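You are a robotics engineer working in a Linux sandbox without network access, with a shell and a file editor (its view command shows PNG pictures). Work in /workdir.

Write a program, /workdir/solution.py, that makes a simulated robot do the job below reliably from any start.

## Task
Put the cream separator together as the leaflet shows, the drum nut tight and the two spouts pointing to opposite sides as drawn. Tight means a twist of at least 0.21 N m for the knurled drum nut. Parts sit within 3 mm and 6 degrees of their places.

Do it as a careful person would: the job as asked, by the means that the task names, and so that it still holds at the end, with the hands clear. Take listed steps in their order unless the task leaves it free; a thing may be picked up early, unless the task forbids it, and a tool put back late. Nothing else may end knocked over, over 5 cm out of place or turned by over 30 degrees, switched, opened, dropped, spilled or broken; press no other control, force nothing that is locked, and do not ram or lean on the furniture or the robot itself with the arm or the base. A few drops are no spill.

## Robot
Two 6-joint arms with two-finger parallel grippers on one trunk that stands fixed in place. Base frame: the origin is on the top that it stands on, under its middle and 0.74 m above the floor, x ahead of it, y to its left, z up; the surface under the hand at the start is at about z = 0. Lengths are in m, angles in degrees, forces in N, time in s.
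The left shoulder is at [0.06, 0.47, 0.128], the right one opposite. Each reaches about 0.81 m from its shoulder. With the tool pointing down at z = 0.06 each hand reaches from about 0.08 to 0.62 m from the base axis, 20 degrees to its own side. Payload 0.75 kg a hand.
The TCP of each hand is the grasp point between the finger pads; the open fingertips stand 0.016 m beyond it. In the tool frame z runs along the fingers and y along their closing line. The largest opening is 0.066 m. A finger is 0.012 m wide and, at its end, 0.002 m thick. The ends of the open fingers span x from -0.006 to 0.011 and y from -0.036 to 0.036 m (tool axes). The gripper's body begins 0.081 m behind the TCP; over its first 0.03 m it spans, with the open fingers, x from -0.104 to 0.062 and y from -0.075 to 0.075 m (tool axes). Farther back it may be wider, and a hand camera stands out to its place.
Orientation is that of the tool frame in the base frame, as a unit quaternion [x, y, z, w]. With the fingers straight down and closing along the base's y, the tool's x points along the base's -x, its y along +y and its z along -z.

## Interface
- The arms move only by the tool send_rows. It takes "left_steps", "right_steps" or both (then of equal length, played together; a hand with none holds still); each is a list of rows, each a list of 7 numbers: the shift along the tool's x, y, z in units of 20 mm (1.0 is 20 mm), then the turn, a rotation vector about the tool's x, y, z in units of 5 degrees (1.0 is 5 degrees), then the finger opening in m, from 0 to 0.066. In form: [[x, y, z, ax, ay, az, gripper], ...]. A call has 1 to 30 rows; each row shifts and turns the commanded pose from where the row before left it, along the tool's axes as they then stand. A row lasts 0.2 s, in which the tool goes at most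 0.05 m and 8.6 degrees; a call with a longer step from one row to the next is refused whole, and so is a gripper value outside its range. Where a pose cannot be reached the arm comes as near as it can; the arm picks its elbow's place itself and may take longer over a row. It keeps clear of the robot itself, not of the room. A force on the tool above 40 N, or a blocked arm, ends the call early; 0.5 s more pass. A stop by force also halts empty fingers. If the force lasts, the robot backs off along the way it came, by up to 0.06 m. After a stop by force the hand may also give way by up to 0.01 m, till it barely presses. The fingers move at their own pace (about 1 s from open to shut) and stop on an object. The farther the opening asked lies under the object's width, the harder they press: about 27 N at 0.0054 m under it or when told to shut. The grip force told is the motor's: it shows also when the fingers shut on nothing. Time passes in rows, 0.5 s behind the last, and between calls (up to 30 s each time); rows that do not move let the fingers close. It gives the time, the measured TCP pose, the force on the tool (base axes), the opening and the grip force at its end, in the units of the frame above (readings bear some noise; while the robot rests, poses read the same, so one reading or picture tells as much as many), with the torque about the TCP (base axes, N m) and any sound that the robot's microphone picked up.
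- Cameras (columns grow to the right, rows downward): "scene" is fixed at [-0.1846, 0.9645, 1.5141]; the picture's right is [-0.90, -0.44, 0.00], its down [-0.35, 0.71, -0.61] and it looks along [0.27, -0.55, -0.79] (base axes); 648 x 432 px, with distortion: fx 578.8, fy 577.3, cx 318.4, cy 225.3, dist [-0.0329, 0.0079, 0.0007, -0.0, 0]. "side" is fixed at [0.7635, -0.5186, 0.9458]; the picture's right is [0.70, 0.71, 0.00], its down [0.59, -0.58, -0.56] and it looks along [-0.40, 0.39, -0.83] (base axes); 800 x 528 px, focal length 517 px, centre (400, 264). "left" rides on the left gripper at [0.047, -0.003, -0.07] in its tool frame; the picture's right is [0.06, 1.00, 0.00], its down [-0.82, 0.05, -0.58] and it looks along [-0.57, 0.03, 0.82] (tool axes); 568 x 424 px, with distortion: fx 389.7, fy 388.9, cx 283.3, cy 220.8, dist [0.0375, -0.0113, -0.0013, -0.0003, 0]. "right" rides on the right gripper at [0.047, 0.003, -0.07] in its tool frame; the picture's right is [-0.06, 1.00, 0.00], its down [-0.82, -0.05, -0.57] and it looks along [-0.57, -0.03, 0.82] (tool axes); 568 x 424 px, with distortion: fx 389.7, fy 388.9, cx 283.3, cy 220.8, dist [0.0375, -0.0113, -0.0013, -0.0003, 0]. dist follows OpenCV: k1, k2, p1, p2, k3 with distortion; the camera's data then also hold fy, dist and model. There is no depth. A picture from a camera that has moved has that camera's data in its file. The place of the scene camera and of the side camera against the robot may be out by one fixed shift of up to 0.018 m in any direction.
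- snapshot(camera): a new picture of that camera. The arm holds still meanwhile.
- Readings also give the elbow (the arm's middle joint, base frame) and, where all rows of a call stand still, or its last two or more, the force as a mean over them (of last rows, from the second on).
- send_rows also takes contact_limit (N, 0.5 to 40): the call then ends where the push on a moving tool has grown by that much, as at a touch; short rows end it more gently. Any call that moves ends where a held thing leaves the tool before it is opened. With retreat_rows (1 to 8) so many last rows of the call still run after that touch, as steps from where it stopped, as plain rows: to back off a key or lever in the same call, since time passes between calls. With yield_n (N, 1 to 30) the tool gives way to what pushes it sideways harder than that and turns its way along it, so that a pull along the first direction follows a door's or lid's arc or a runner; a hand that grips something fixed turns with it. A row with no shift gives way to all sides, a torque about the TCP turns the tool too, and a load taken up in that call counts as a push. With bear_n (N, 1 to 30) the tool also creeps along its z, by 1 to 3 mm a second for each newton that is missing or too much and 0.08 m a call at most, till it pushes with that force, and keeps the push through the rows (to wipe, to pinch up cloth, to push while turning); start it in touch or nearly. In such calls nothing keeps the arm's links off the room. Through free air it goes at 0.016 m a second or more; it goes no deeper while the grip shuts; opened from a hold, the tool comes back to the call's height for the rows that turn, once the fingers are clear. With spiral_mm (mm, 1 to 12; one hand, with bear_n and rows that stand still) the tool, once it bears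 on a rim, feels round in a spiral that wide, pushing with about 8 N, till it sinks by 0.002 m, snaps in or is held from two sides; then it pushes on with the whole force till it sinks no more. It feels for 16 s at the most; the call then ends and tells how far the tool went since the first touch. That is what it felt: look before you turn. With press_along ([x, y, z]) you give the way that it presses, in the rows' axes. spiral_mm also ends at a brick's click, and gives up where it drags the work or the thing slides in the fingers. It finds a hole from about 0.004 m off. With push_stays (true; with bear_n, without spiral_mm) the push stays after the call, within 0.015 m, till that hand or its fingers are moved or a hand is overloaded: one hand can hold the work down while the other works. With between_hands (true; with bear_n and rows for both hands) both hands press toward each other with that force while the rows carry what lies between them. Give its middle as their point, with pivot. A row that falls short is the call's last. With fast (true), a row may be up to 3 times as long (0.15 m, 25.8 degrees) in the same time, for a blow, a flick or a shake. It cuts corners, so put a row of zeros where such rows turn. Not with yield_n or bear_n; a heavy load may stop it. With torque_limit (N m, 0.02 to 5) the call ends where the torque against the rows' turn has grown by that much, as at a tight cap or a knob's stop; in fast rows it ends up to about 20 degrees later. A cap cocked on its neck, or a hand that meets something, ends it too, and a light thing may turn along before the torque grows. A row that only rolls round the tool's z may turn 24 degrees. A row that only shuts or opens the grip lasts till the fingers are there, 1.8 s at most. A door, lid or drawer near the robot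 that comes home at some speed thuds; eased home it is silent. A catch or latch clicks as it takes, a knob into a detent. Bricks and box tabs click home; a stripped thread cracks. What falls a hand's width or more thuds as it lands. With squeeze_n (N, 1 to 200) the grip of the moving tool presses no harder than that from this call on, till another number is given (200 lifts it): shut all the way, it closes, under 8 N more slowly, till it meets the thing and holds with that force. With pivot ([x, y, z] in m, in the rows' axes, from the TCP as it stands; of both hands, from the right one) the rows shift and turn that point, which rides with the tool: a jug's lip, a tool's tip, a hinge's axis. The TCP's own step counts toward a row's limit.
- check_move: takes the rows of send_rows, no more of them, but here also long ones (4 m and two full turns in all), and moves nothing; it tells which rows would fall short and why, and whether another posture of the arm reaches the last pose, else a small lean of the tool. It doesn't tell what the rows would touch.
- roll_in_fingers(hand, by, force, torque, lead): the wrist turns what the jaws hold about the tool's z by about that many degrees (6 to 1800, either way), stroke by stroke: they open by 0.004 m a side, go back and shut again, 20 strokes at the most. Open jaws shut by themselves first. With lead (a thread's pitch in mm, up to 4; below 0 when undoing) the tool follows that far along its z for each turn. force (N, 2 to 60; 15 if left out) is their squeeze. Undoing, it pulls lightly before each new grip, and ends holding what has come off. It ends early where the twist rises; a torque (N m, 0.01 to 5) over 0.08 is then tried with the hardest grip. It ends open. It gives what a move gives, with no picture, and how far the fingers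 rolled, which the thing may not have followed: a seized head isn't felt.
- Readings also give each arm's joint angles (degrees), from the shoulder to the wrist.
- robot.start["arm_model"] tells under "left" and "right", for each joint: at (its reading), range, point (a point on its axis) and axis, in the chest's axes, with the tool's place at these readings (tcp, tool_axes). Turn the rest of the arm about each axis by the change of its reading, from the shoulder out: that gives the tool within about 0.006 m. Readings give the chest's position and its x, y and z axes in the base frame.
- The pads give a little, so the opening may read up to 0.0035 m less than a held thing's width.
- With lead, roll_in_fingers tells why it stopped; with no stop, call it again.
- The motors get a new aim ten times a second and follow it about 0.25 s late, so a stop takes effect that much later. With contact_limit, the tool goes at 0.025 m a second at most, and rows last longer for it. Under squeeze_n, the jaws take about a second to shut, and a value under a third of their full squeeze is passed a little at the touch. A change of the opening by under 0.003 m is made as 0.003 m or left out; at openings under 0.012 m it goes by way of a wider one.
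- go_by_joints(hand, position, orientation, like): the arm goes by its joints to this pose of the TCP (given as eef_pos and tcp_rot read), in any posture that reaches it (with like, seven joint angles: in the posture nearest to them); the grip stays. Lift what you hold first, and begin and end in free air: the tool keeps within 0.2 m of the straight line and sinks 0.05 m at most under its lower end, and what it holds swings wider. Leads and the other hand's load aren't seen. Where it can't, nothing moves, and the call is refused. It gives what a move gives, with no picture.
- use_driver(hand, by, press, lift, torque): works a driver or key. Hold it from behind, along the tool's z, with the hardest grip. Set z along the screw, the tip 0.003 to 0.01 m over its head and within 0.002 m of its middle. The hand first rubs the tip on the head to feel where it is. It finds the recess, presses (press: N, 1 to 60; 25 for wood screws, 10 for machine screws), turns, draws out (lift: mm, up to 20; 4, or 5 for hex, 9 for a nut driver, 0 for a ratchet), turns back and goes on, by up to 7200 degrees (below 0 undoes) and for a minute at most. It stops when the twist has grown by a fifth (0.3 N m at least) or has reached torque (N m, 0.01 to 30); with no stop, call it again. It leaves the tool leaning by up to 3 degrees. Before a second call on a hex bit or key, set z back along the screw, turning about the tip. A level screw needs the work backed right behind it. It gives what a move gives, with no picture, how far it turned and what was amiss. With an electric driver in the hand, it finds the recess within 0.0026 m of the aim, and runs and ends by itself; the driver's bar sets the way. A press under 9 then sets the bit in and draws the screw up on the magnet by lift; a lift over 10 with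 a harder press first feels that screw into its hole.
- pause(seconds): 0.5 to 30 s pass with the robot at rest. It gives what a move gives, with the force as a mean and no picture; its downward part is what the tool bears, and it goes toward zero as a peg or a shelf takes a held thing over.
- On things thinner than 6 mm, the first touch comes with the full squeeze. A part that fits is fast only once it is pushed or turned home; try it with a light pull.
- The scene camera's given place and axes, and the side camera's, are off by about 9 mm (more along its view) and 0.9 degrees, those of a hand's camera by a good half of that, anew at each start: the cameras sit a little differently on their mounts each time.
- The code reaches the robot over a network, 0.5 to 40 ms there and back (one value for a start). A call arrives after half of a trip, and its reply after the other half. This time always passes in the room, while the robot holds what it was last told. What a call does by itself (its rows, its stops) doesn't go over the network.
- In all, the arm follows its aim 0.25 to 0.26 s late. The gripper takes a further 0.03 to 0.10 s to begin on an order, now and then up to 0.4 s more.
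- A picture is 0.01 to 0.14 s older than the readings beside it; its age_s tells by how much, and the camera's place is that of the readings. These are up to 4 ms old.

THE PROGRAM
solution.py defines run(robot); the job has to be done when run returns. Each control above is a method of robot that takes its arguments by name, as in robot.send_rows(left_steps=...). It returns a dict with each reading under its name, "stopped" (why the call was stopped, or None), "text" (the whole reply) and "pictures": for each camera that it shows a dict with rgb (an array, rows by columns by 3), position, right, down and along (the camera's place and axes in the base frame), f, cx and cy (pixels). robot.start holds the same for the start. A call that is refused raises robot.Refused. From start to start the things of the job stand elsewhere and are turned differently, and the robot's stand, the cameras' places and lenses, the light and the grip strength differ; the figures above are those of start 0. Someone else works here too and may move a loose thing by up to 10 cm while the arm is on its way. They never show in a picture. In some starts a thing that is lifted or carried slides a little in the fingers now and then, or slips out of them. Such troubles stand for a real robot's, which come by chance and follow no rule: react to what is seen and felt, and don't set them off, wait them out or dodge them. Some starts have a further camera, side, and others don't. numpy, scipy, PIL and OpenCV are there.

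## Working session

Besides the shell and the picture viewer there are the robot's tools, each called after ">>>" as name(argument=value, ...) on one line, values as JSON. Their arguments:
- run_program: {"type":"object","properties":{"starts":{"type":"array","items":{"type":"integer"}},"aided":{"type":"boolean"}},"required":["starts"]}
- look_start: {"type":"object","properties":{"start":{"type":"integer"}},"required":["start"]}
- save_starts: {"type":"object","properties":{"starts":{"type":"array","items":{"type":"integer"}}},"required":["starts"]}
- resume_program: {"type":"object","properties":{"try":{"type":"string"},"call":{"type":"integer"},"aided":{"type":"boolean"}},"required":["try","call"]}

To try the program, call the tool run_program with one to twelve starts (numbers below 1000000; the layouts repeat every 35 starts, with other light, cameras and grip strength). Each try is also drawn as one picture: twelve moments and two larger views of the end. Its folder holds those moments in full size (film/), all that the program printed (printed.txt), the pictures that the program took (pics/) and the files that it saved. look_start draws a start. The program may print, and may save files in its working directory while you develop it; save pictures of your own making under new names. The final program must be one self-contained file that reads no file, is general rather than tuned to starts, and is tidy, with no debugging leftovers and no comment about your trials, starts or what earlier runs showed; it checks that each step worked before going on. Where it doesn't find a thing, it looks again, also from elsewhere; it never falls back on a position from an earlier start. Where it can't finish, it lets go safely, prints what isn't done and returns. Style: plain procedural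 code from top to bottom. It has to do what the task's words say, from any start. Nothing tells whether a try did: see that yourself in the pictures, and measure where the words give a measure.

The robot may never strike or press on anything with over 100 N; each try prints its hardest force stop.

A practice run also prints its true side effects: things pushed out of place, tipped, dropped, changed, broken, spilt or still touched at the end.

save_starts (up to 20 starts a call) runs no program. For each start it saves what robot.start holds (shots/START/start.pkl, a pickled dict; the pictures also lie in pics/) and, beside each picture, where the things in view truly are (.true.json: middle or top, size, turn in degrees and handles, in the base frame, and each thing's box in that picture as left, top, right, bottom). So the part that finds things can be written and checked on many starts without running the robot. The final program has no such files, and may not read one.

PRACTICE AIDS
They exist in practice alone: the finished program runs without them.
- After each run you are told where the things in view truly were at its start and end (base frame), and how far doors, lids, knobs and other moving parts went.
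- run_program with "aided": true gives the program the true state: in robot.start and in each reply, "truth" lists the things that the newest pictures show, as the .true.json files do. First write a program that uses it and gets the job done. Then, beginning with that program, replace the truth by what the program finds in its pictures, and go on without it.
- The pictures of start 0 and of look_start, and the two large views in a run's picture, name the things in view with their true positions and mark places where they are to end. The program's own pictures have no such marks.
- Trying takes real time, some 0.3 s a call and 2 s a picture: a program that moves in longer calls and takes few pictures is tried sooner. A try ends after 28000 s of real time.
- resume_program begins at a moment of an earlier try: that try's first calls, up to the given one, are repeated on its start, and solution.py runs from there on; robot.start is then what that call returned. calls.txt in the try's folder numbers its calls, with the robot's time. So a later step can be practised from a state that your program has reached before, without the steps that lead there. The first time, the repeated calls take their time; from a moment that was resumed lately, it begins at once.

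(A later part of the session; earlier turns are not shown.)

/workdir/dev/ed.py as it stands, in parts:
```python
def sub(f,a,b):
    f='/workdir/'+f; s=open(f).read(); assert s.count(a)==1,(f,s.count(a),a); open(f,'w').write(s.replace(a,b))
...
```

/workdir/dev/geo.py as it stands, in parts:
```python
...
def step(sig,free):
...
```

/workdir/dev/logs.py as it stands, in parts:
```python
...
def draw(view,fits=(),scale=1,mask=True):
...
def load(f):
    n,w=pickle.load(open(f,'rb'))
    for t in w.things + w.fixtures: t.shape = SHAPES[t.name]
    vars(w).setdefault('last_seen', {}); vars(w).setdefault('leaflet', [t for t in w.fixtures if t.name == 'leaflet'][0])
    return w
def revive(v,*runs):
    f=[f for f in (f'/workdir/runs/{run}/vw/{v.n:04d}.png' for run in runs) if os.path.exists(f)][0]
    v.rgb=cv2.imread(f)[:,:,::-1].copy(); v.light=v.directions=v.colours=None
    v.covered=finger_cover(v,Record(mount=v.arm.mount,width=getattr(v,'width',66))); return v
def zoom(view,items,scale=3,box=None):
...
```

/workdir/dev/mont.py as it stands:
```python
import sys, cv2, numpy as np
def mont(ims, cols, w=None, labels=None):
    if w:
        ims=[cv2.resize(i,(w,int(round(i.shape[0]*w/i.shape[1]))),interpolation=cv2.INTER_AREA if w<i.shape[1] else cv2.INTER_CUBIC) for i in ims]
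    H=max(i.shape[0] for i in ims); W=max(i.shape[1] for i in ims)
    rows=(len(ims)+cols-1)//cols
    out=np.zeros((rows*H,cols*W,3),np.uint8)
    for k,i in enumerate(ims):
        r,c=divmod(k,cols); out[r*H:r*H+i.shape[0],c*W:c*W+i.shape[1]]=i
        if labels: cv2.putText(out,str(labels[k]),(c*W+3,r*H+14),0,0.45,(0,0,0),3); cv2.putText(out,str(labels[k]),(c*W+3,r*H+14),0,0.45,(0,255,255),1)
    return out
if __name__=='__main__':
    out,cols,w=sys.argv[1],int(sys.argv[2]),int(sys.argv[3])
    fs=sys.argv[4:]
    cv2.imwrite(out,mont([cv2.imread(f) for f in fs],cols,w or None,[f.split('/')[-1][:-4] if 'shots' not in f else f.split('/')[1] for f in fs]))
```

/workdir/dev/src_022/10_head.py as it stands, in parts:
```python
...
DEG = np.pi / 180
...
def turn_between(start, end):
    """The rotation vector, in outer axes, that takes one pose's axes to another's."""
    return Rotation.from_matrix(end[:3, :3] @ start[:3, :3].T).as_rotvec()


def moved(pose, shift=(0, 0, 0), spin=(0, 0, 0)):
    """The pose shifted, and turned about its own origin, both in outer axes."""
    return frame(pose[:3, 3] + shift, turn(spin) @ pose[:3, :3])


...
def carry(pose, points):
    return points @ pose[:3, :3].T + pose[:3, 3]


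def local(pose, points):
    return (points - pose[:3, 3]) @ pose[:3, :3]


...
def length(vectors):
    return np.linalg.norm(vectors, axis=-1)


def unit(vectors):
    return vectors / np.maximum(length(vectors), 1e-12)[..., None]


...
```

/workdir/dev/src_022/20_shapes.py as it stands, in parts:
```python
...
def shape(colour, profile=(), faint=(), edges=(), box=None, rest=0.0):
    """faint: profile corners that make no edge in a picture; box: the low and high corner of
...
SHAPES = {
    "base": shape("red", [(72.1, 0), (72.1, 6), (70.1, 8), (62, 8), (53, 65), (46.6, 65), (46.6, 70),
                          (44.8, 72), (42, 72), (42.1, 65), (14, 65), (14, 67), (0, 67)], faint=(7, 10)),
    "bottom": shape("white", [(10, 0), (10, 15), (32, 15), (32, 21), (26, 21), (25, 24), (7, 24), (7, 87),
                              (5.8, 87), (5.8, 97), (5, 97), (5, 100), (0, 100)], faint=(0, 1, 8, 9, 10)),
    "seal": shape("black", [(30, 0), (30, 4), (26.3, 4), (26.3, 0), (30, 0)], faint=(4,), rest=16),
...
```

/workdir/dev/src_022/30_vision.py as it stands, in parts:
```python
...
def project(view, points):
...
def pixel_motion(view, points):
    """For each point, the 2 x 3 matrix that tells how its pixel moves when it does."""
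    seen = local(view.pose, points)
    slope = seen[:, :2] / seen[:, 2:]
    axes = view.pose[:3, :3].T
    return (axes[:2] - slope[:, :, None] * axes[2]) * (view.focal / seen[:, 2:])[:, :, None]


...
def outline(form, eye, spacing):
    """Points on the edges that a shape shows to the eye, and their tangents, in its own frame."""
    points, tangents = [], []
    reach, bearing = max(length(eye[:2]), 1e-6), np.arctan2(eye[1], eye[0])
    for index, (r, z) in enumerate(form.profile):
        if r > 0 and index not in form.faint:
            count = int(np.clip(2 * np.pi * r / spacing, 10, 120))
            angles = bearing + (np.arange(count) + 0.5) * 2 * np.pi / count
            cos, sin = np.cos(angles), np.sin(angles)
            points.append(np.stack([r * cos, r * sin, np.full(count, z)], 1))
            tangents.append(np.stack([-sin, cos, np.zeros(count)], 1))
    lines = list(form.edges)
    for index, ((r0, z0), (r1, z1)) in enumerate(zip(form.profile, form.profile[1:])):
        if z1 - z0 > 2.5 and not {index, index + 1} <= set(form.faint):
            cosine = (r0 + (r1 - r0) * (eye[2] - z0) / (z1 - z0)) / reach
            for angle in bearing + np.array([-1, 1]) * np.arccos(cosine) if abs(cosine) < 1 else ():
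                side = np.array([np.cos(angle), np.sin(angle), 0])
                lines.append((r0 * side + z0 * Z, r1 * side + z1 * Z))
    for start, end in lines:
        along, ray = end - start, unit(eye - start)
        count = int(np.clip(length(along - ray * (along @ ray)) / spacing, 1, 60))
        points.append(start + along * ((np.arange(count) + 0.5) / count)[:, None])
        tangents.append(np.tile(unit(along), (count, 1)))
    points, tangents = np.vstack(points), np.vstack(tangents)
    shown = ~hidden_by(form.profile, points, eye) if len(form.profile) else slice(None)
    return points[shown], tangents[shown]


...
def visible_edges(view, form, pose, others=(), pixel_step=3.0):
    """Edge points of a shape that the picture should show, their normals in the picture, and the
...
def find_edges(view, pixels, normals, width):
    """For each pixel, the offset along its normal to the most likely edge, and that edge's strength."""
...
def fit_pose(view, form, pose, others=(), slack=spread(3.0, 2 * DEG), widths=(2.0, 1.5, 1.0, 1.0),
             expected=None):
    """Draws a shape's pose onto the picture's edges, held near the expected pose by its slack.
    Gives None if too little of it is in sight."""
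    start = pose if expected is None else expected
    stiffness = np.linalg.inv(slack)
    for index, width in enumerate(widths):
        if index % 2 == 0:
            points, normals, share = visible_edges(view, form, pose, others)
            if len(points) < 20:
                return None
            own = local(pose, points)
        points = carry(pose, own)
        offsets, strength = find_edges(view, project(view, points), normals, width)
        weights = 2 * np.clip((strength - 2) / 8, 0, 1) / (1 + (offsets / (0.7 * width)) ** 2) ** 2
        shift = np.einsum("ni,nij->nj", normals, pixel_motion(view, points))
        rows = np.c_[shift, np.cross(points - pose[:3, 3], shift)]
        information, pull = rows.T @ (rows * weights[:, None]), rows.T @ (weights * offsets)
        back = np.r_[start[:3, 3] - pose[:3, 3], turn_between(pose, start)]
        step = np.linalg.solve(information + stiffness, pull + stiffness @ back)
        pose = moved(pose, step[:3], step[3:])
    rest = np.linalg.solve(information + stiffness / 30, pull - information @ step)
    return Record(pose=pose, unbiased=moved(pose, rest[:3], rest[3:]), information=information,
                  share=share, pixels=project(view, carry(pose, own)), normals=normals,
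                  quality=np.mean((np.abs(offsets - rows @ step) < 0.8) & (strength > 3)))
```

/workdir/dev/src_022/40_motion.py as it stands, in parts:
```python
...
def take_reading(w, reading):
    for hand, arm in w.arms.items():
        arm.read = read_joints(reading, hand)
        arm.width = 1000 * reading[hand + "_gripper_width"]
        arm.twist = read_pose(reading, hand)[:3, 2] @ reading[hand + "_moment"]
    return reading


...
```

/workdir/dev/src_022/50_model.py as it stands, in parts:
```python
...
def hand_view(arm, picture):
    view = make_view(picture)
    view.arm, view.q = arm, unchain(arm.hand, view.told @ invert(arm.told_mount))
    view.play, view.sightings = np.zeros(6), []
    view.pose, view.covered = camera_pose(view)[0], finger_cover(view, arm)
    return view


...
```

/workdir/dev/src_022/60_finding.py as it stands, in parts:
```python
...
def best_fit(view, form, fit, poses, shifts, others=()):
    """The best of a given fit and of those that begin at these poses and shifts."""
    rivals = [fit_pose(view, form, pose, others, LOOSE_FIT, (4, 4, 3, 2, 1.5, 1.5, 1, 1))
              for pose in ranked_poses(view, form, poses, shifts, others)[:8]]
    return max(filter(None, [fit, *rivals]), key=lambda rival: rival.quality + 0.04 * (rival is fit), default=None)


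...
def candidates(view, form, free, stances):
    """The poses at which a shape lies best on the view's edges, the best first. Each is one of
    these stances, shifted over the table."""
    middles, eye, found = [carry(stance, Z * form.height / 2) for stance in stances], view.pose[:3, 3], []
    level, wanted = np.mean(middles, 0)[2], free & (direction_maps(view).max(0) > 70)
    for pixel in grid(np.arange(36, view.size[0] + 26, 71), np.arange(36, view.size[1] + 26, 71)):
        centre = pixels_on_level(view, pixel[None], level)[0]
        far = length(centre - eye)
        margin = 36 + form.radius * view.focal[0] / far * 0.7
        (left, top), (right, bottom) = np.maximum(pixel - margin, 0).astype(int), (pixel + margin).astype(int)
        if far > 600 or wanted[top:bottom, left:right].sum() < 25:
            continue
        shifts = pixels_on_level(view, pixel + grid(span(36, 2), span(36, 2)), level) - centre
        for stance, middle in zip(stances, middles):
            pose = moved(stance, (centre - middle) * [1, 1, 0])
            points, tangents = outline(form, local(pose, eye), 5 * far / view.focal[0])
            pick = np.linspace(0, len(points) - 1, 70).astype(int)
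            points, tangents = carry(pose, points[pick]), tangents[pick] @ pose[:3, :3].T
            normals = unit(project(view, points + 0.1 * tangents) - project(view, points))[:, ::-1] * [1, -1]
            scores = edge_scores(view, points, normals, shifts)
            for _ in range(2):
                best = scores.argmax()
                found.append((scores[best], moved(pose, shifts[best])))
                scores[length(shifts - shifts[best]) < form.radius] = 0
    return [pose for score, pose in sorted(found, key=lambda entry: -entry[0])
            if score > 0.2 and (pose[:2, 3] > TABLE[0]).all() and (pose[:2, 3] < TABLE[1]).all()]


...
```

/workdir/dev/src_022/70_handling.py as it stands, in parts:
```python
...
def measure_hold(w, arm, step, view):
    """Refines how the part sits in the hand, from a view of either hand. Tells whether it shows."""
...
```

View /workdir/dev/v/a.png

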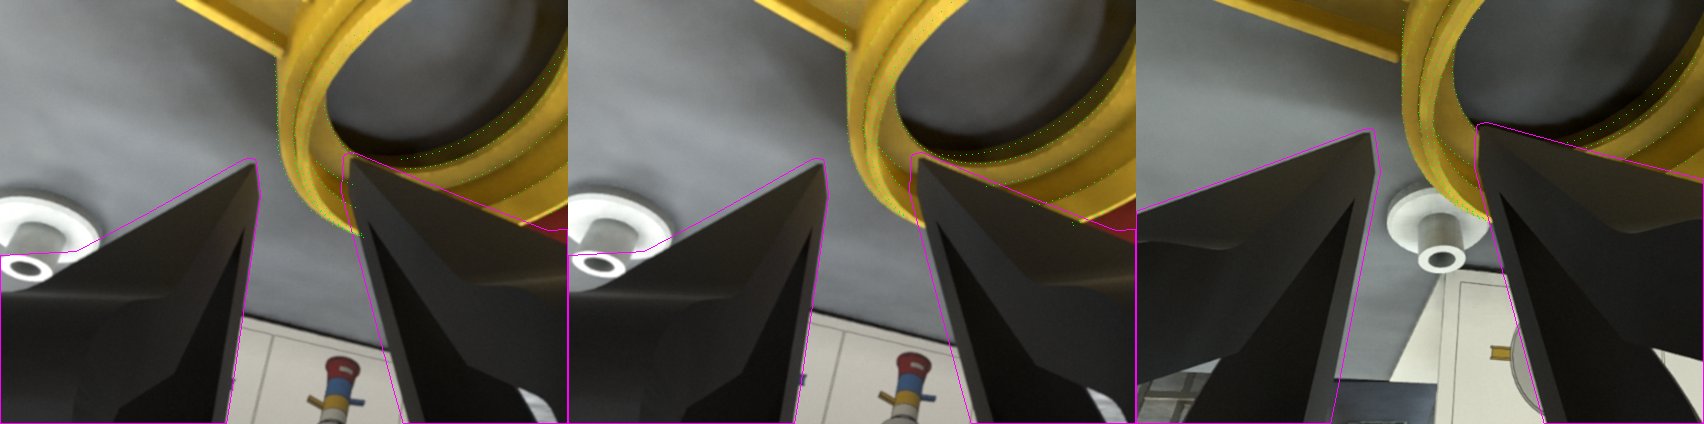

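```bash
cd /workdir; cat > dev/t11.py <<'E'
"""Replays the first in-hand measurement after each pick."""
import sys; sys.path.insert(0,'/workdir/dev')
from logs import *
import logs
names=sys.argv[1].split(','); got={}
_ms=make_sighting
def make_s(view,thing,fit):
    if thing.state=='held': got['fit']=fit
    return _ms(view,thing,fit)
logs.make_sighting=make_s; logs.study=lambda *a: None
ims=[]
for run in sys.argv[2:]:
    run=os.path.basename(run); L={l['n']:l for l in pickle.load(open(f'/workdir/runs/{run}/log.pkl','rb'))}
    for f in sorted(glob.glob(f'/workdir/runs/{run}/ck/*_hold*.pkl')):
        n=int(os.path.basename(f)[:4]); w=load(f); arm=w.working; step=w.plan.step
        if step.name not in names and names!=['all']: continue
        vars(w.plan).setdefault('aside',False); m=n+1
        while m in L and L[m]['name']!='snapshot' and not (L[m]['r'] or {}).get('stopped'): take_reading(w,L[m]['r']) if L[m]['r'] else 0; m+=1
        if m not in L or L[m]['name']!='snapshot': continue
        pic=dict(L[m]['r']['pictures'][arm.hand],rgb=cv2.imread(f'/workdir/runs/{run}/vw/{m:04d}.png')[:,:,::-1].copy())
        v=hand_view(arm,pic); b=arm.hold.copy(); t=time.time(); ok=measure_hold(w,arm,step,v); fit=got.get('fit')
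        print(run[-11:],m,step.name,'tilt',round(w.plan.tilt/DEG),'NOT SEEN' if not ok else f'q{fit.quality:.2f} n{len(fit.pixels)} {(arm.hold-b)[:3,3].round(1)} {(turn_between(b,arm.hold)/DEG).round(1)} res {(fit.unbiased-arm.held.pose)[:3,3].round(1)}',f'{time.time()-t:.1f}s')
        if ok and os.environ.get('SHOW') and f'{run[-2:]}:{m}' in os.environ['SHOW'].split(): ims.append(draw(v,[(visible_edges(v,arm.held.shape,arm.held.pose)[0][:0,:2],''),(project(v,visible_edges(v,arm.held.shape,arm.held.pose)[0]),f'{m}')],mask=False))
if ims:
    while len(ims)%3: ims.append(ims[0]*0)
    cv2.imwrite('/workdir/dev/v/a.png',np.vstack([np.hstack(ims[i:i+3]) for i in range(0,len(ims),3)]))
E
python - <<'E'
import sys; sys.path.insert(0,'/workdir/dev')
from ed import *
sub('src/30_vision.py',"spacing, 10, 120))","spacing, 10, 480))")
sub('src/30_vision.py',"""    return Record(pose=pose, unbiased=moved(pose, rest[:3], rest[3:]), information=information,
                  share=share, pixels=project(view, carry(pose, own)), normals=normals,
                  quality=np.mean((np.abs(offsets - rows @ step) < 0.8) & (strength > 3)))""",
"""    matched = (np.abs(offsets - rows @ step) < np.maximum(0.8, 0.25 * length(shift))) & (strength > 3)
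    return Record(pose=pose, unbiased=moved(pose, rest[:3], rest[3:]), information=information, share=share,
                  pixels=project(view, carry(pose, own)), normals=normals, quality=matched.mean())""")
sub('src/60_finding.py',"""    return max(filter(None, [fit, *rivals]), key=lambda rival: rival.quality + 0.04 * (rival is fit), default=None)""",
"""    return max(filter(None, [fit, *rivals]), default=None,
               key=lambda rival: (rival.quality - (0.27 if rival is fit else 0.3)) * len(rival.pixels))""")
sub('src/60_finding.py',"""            pick = np.linspace(0, len(points) - 1, 70).astype(int)
""","""            if len(points) < 10:
                continue
            pick = np.linspace(0, len(points) - 1, 70).astype(int)
""")
E
SHOW="31:549 37:620 39:580 32:590 29:586 33:556" python dev/t11.py "skim spout,cream spout,bowl,chamber" runs/022_start{29,31,32,33,34,37,39,40}
```

```text
022_start29 512 skim spout tilt 7 q0.54 n446 [ 2.7 -1.9 -2.4] [2.5 1.1 1.3] res [-0.1 -0.3  0.4] 2.2s
022_start29 532 cream spout tilt 14 q0.55 n336 [-2.   0.5 -2.3] [-1.9  0.7  1.9] res [-0.1 -0.5  0.7] 2.5s
022_start29 552 chamber tilt 14 q0.77 n419 [-3.3  0.8 -1.3] [-0.8  0.   2.5] res [0.1 0.  0. ] 3.3s
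022_start29 586 bowl tilt 21 q0.69 n223 [-0.2 -0.3  0.8] [ 0.7 -0.1 -0. ] res [-0.1 -0.1  0.1] 1.8s
022_start31 549 skim spout tilt 35 q0.64 n507 [-5.7  5.5 -2.6] [-3.8 -0.3  4.6] res [-0.1 -0.1  0.1] 2.5s
022_start32 590 skim spout tilt 7 q0.58 n701 [-3.8 -1.6 -1.9] [ 1.6 -0.2 -2.7] res [-0.1 -0.   0.3] 2.7s
022_start33 539 skim spout tilt 7 q0.76 n288 [-0.8  0.9 -0.7] [-1.3 -0.3  0.4] res [ 0.1  0.  -0.2] 2.4s
022_start33 556 cream spout tilt 14 q0.71 n285 [-7.5  4.5 -3.3] [-5.3 -1.1  5.6] res [ 0.1 -0.  -0. ] 2.3s
022_start33 579 chamber tilt 14 q0.78 n483 [ 1.3  0.6 -0.1] [-0.4 -0.2  1.2] res [-0.2 -0.2  0.3] 3.1s
022_start33 625 bowl tilt 21 q0.79 n216 [-9.9  2.6 -1.1] [-1.3 -0.4  5.6] res [-0.  -0.1  0.1] 2.2s
022_start34 498 skim spout tilt 7 q0.58 n450 [-0.8  0.2 -0.6] [-0.3  0.9  1.3] res [0.  0.  0.1] 2.4s
022_start34 519 cream spout tilt 0 q0.64 n571 [-6.9 -3.1 -4.7] [ 4.1 -3.4 -3.6] res [ 0.  0. -0.] 2.5s
022_start34 540 chamber tilt 0 q0.78 n537 [-2.9  0.4 -0.9] [-0.1 -0.   2.2] res [0.  0.  0.2] 2.9s
022_start34 602 bowl tilt 7 q0.83 n426 [-0.1  1.6  1.7] [-1.4  0.4 -0.2] res [-0.3 -0.2  0.4] 2.4s
022_start37 531 skim spout tilt 21 q0.56 n466 [-1.  -1.7 -1.4] [ 1.6 -0.3 -0.5] res [-0.   0.1  0.2] 2.4s
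022_start37 551 cream spout tilt 28 q0.52 n605 [ 0.4  0.5 -1.7] [1.6 0.  0.6] res [-0.5 -0.3  0.5] 3.6s
022_start37 576 chamber tilt 28 q0.87 n721 [-0.8  1.1 -1.7] [-2.3 -0.2  0.7] res [ 0.1  0.1 -0.1] 3.5s
022_start37 620 bowl tilt 35 q0.90 n212 [ 5.5 -1.1 -2.3] [-1.4  0.  -3.3] res [-0.1 -0.2  0.2] 0.1s
022_start39 498 skim spout tilt 7 q0.60 n385 [-3.7 -0.5 -1. ] [ 1.  -0.1 -2.8] res [-0.1  0.   0.1] 2.4s
022_start39 523 cream spout tilt 14 q0.60 n361 [ 0.9  0.8 -0.5] [-1.   0.1 -0.6] res [ 0.   0.1 -0.2] 2.5s
022_start39 542 chamber tilt 14 q0.77 n584 [1.3 1.4 0.4] [-0.8  0.1  1.1] res [-0.3 -0.1  0.3] 3.3s
022_start39 580 bowl tilt 21 q0.69 n233 [7.8 3.7 1.4] [-1.8 -0.5  5.3] res [-0.2 -0.1  0.2] 2.0s
022_start40 531 skim spout tilt 7 q0.63 n702 [-2.5 -2.4 -1.9] [ 2.3 -0.5 -1.5] res [-0.  0. -0.] 2.2s
022_start40 556 cream spout tilt 14 q0.52 n714 [2.3 1.  4.7] [-2.1  4.1 -1.8] res [ 0.2  0.1 -0.2] 2.1s
022_start40 572 chamber tilt 7 q0.73 n770 [-2.3 -0.1 -0.3] [-0.   0.2 -1.8] res [ 0.   0.1 -0. ] 2.4s
022_start40 624 bowl tilt 21 q0.83 n392 [-10.8  -2.6  -2.1] [ 1.6 -0.8 -4.7] res [-0.1 -0.   0.1] 1.8s
```

View /workdir/dev/v/a.png

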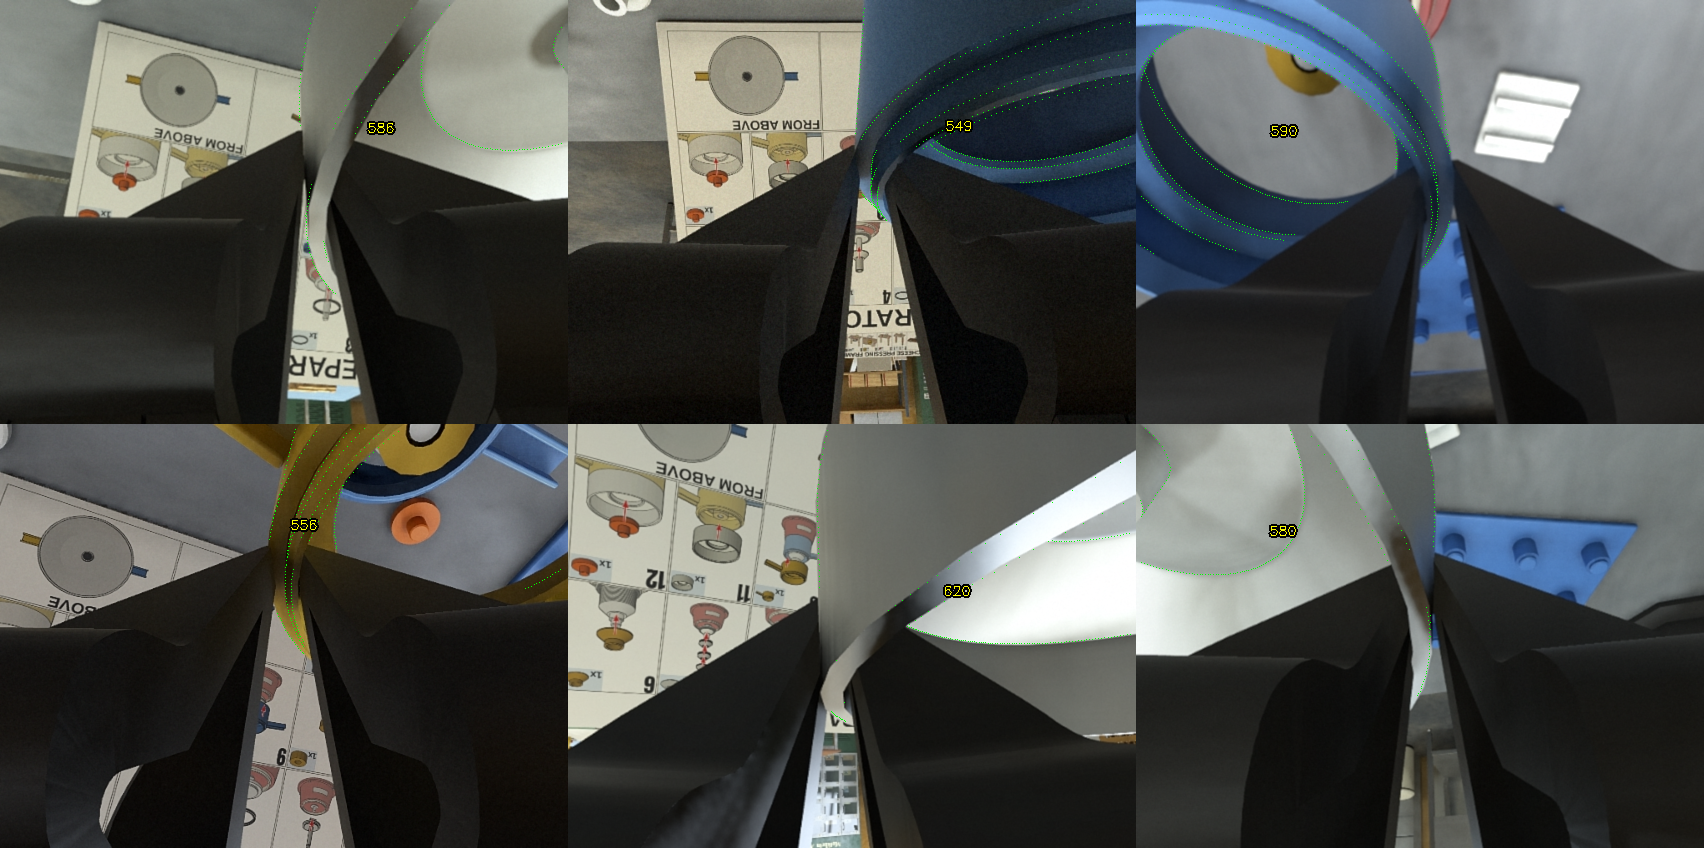

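```bash
cd /workdir; cat > dev/t12.py <<'E'
"""Per-corner match rates and offsets of a shape in close views (standing or seated)."""
import sys; sys.path.insert(0,'/workdir/dev')
from logs import *
name=sys.argv[1]; form=SHAPES[name]; data=[]
for run in sys.argv[2:]:
    run=os.path.basename(run); w=load(sorted(glob.glob(f'/workdir/runs/{run}/ck/*.pkl'))[-1])
    for v in w.views:
        for s in v.sightings:
            if s.thing.name==name and length(s.pose[:3,3])<260 and s.trust>.5 and s.thing.state!='seated' and os.path.exists(f'/workdir/runs/{run}/vw/{v.n:04d}.png'):
                revive(v,run); fit=fit_pose(v,form,v.pose@s.pose); 
                if fit: data.append((Record(**vars(v)),fit.pose,run))
                v.rgb=v.light=None
print(len(data),'views'); pickle.dump(data,open(f'/tmp/close_{name[:4]}.pkl','wb'))
for i,(r,z) in enumerate(form.profile):
    A=[];B=[];S=[];N=0
    for v,pose,run in data:
        pts,nr,_=visible_edges(v,form,pose); own=local(pose,pts); k=(np.abs(np.hypot(own[:,0],own[:,1])-r)<1e-3)&(np.abs(own[:,2]-z)<1e-3)
        if not k.any(): continue
        off,st=find_edges(v,project(v,pts[k]),nr[k],1.5); sh=np.einsum('ni,nij->nj',nr[k],pixel_motion(v,pts[k]))
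        A.append(np.c_[(sh*(unit(own[k]*[1,1,0])@pose[:3,:3].T)).sum(1),sh@pose[:3,2]]); B.append(off); S.append(st)
    if not A: print(i,r,z,'unseen'); continue
    A,B,S=np.vstack(A),np.concatenate(B),np.concatenate(S); d=np.zeros(2)
    for _ in range(8):
        W=(S>3)/(1+((B-A@d)/.7)**2)**2; d=np.linalg.solve(A.T@(A*W[:,None])+np.eye(2),A.T@(W*B))
    print(i,r,z,'n',len(B),'strong %.2f'%np.mean(S>3),'match %.2f'%np.mean((S>3)&(np.abs(B)<.8)),'-> %.2f'%np.mean((S>3)&(np.abs(B-A@d)<.8)),'d',d,'median strength %.0f'%np.median(S))
E
for n in "cream spout" "skim spout"; do python dev/t12.py "$n" runs/022_start{29,31,32,33,34,37,39,40} runs/020_start2[0-6]; done; python - <<'E'
import sys; sys.path.insert(0,'/workdir/dev')
from logs import *
D=pickle.load(open('/tmp/close_crea.pkl','rb')); D=[d for d in D if length(d[1][:3,3]-d[0].pose[:3,3])<160]
ims=[]
for v,pose,run in D[1:9:4]:
    px=project(v,visible_edges(v,SHAPES['cream spout'],pose,(),8)[0]); im=zoom(v,[(px,(255,0,255))],3); ims.append(im)
h=max(i.shape[0] for i in ims); cv2.imwrite('/workdir/dev/v/a.png',np.hstack([np.pad(i,((0,h-i.shape[0]),(0,0),(0,0))) for i in ims]))
E
```

```text
29 views
0 51.0 0.0 n 2441 strong 0.63 match 0.48 -> 0.48 d [0.03 0.03] median strength 5
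1 51.0 46.0 n 3222 strong 0.97 match 0.93 -> 0.93 d [-0.06 -0.03] median strength 16
2 46.7 46.0 n 1565 strong 0.99 match 0.68 -> 0.77 d [0.24 0.03] median strength 12
3 46.5 51.0 n 2819 strong 0.92 match 0.57 -> 0.74 d [-0.09  0.48] median strength 12
4 44.9 53.0 n 3816 strong 0.87 match 0.78 -> 0.79 d [0.03 0.05] median strength 9
5 43.3 53.0 n 3719 strong 0.99 match 0.97 -> 0.97 d [ 0.02 -0.11] median strength 20
6 43.5 41.5 n 2160 strong 0.99 match 0.87 -> 0.90 d [0.05 0.15] median strength 9
7 47.0 41.0 unseen
8 47.0 24.3 n 2147 strong 0.74 match 0.53 -> 0.55 d [0.15 0.01] median strength 6
9 36.0 22.5 n 2521 strong 0.99 match 0.47 -> 0.73 d [ 0.   -0.82] median strength 19
10 36.0 19.0 unseen
30 views
0 51.0 0.0 n 3120 strong 0.52 match 0.39 -> 0.39 d [ 0.07 -0.03] median strength 3
1 51.0 60.0 n 3310 strong 0.95 match 0.90 -> 0.90 d [-0.07 -0.06] median strength 9
2 46.7 60.0 n 1496 strong 0.99 match 0.61 -> 0.72 d [0.27 0.05] median strength 12
3 46.5 65.0 n 2859 strong 0.89 match 0.61 -> 0.72 d [-0.08  0.47] median strength 9
4 44.9 67.0 n 3587 strong 0.84 match 0.74 -> 0.74 d [0.02 0.02] median strength 7
5 43.3 67.0 n 3467 strong 0.99 match 0.95 -> 0.97 d [ 0.05 -0.16] median strength 19
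6 43.5 55.5 n 2021 strong 0.99 match 0.90 -> 0.91 d [0.08 0.03] median strength 8
7 47.0 55.0 unseen
8 47.0 38.5 n 1988 strong 0.72 match 0.57 -> 0.59 d [ 0.21 -0.23] median strength 5
9 36.0 38.4 n 2715 strong 0.97 match 0.89 -> 0.89 d [-0.05  0.13] median strength 14
10 36.0 35.5 n 2262 strong 0.99 match 0.80 -> 0.81 d [ 0.06 -0.08] median strength 14
```

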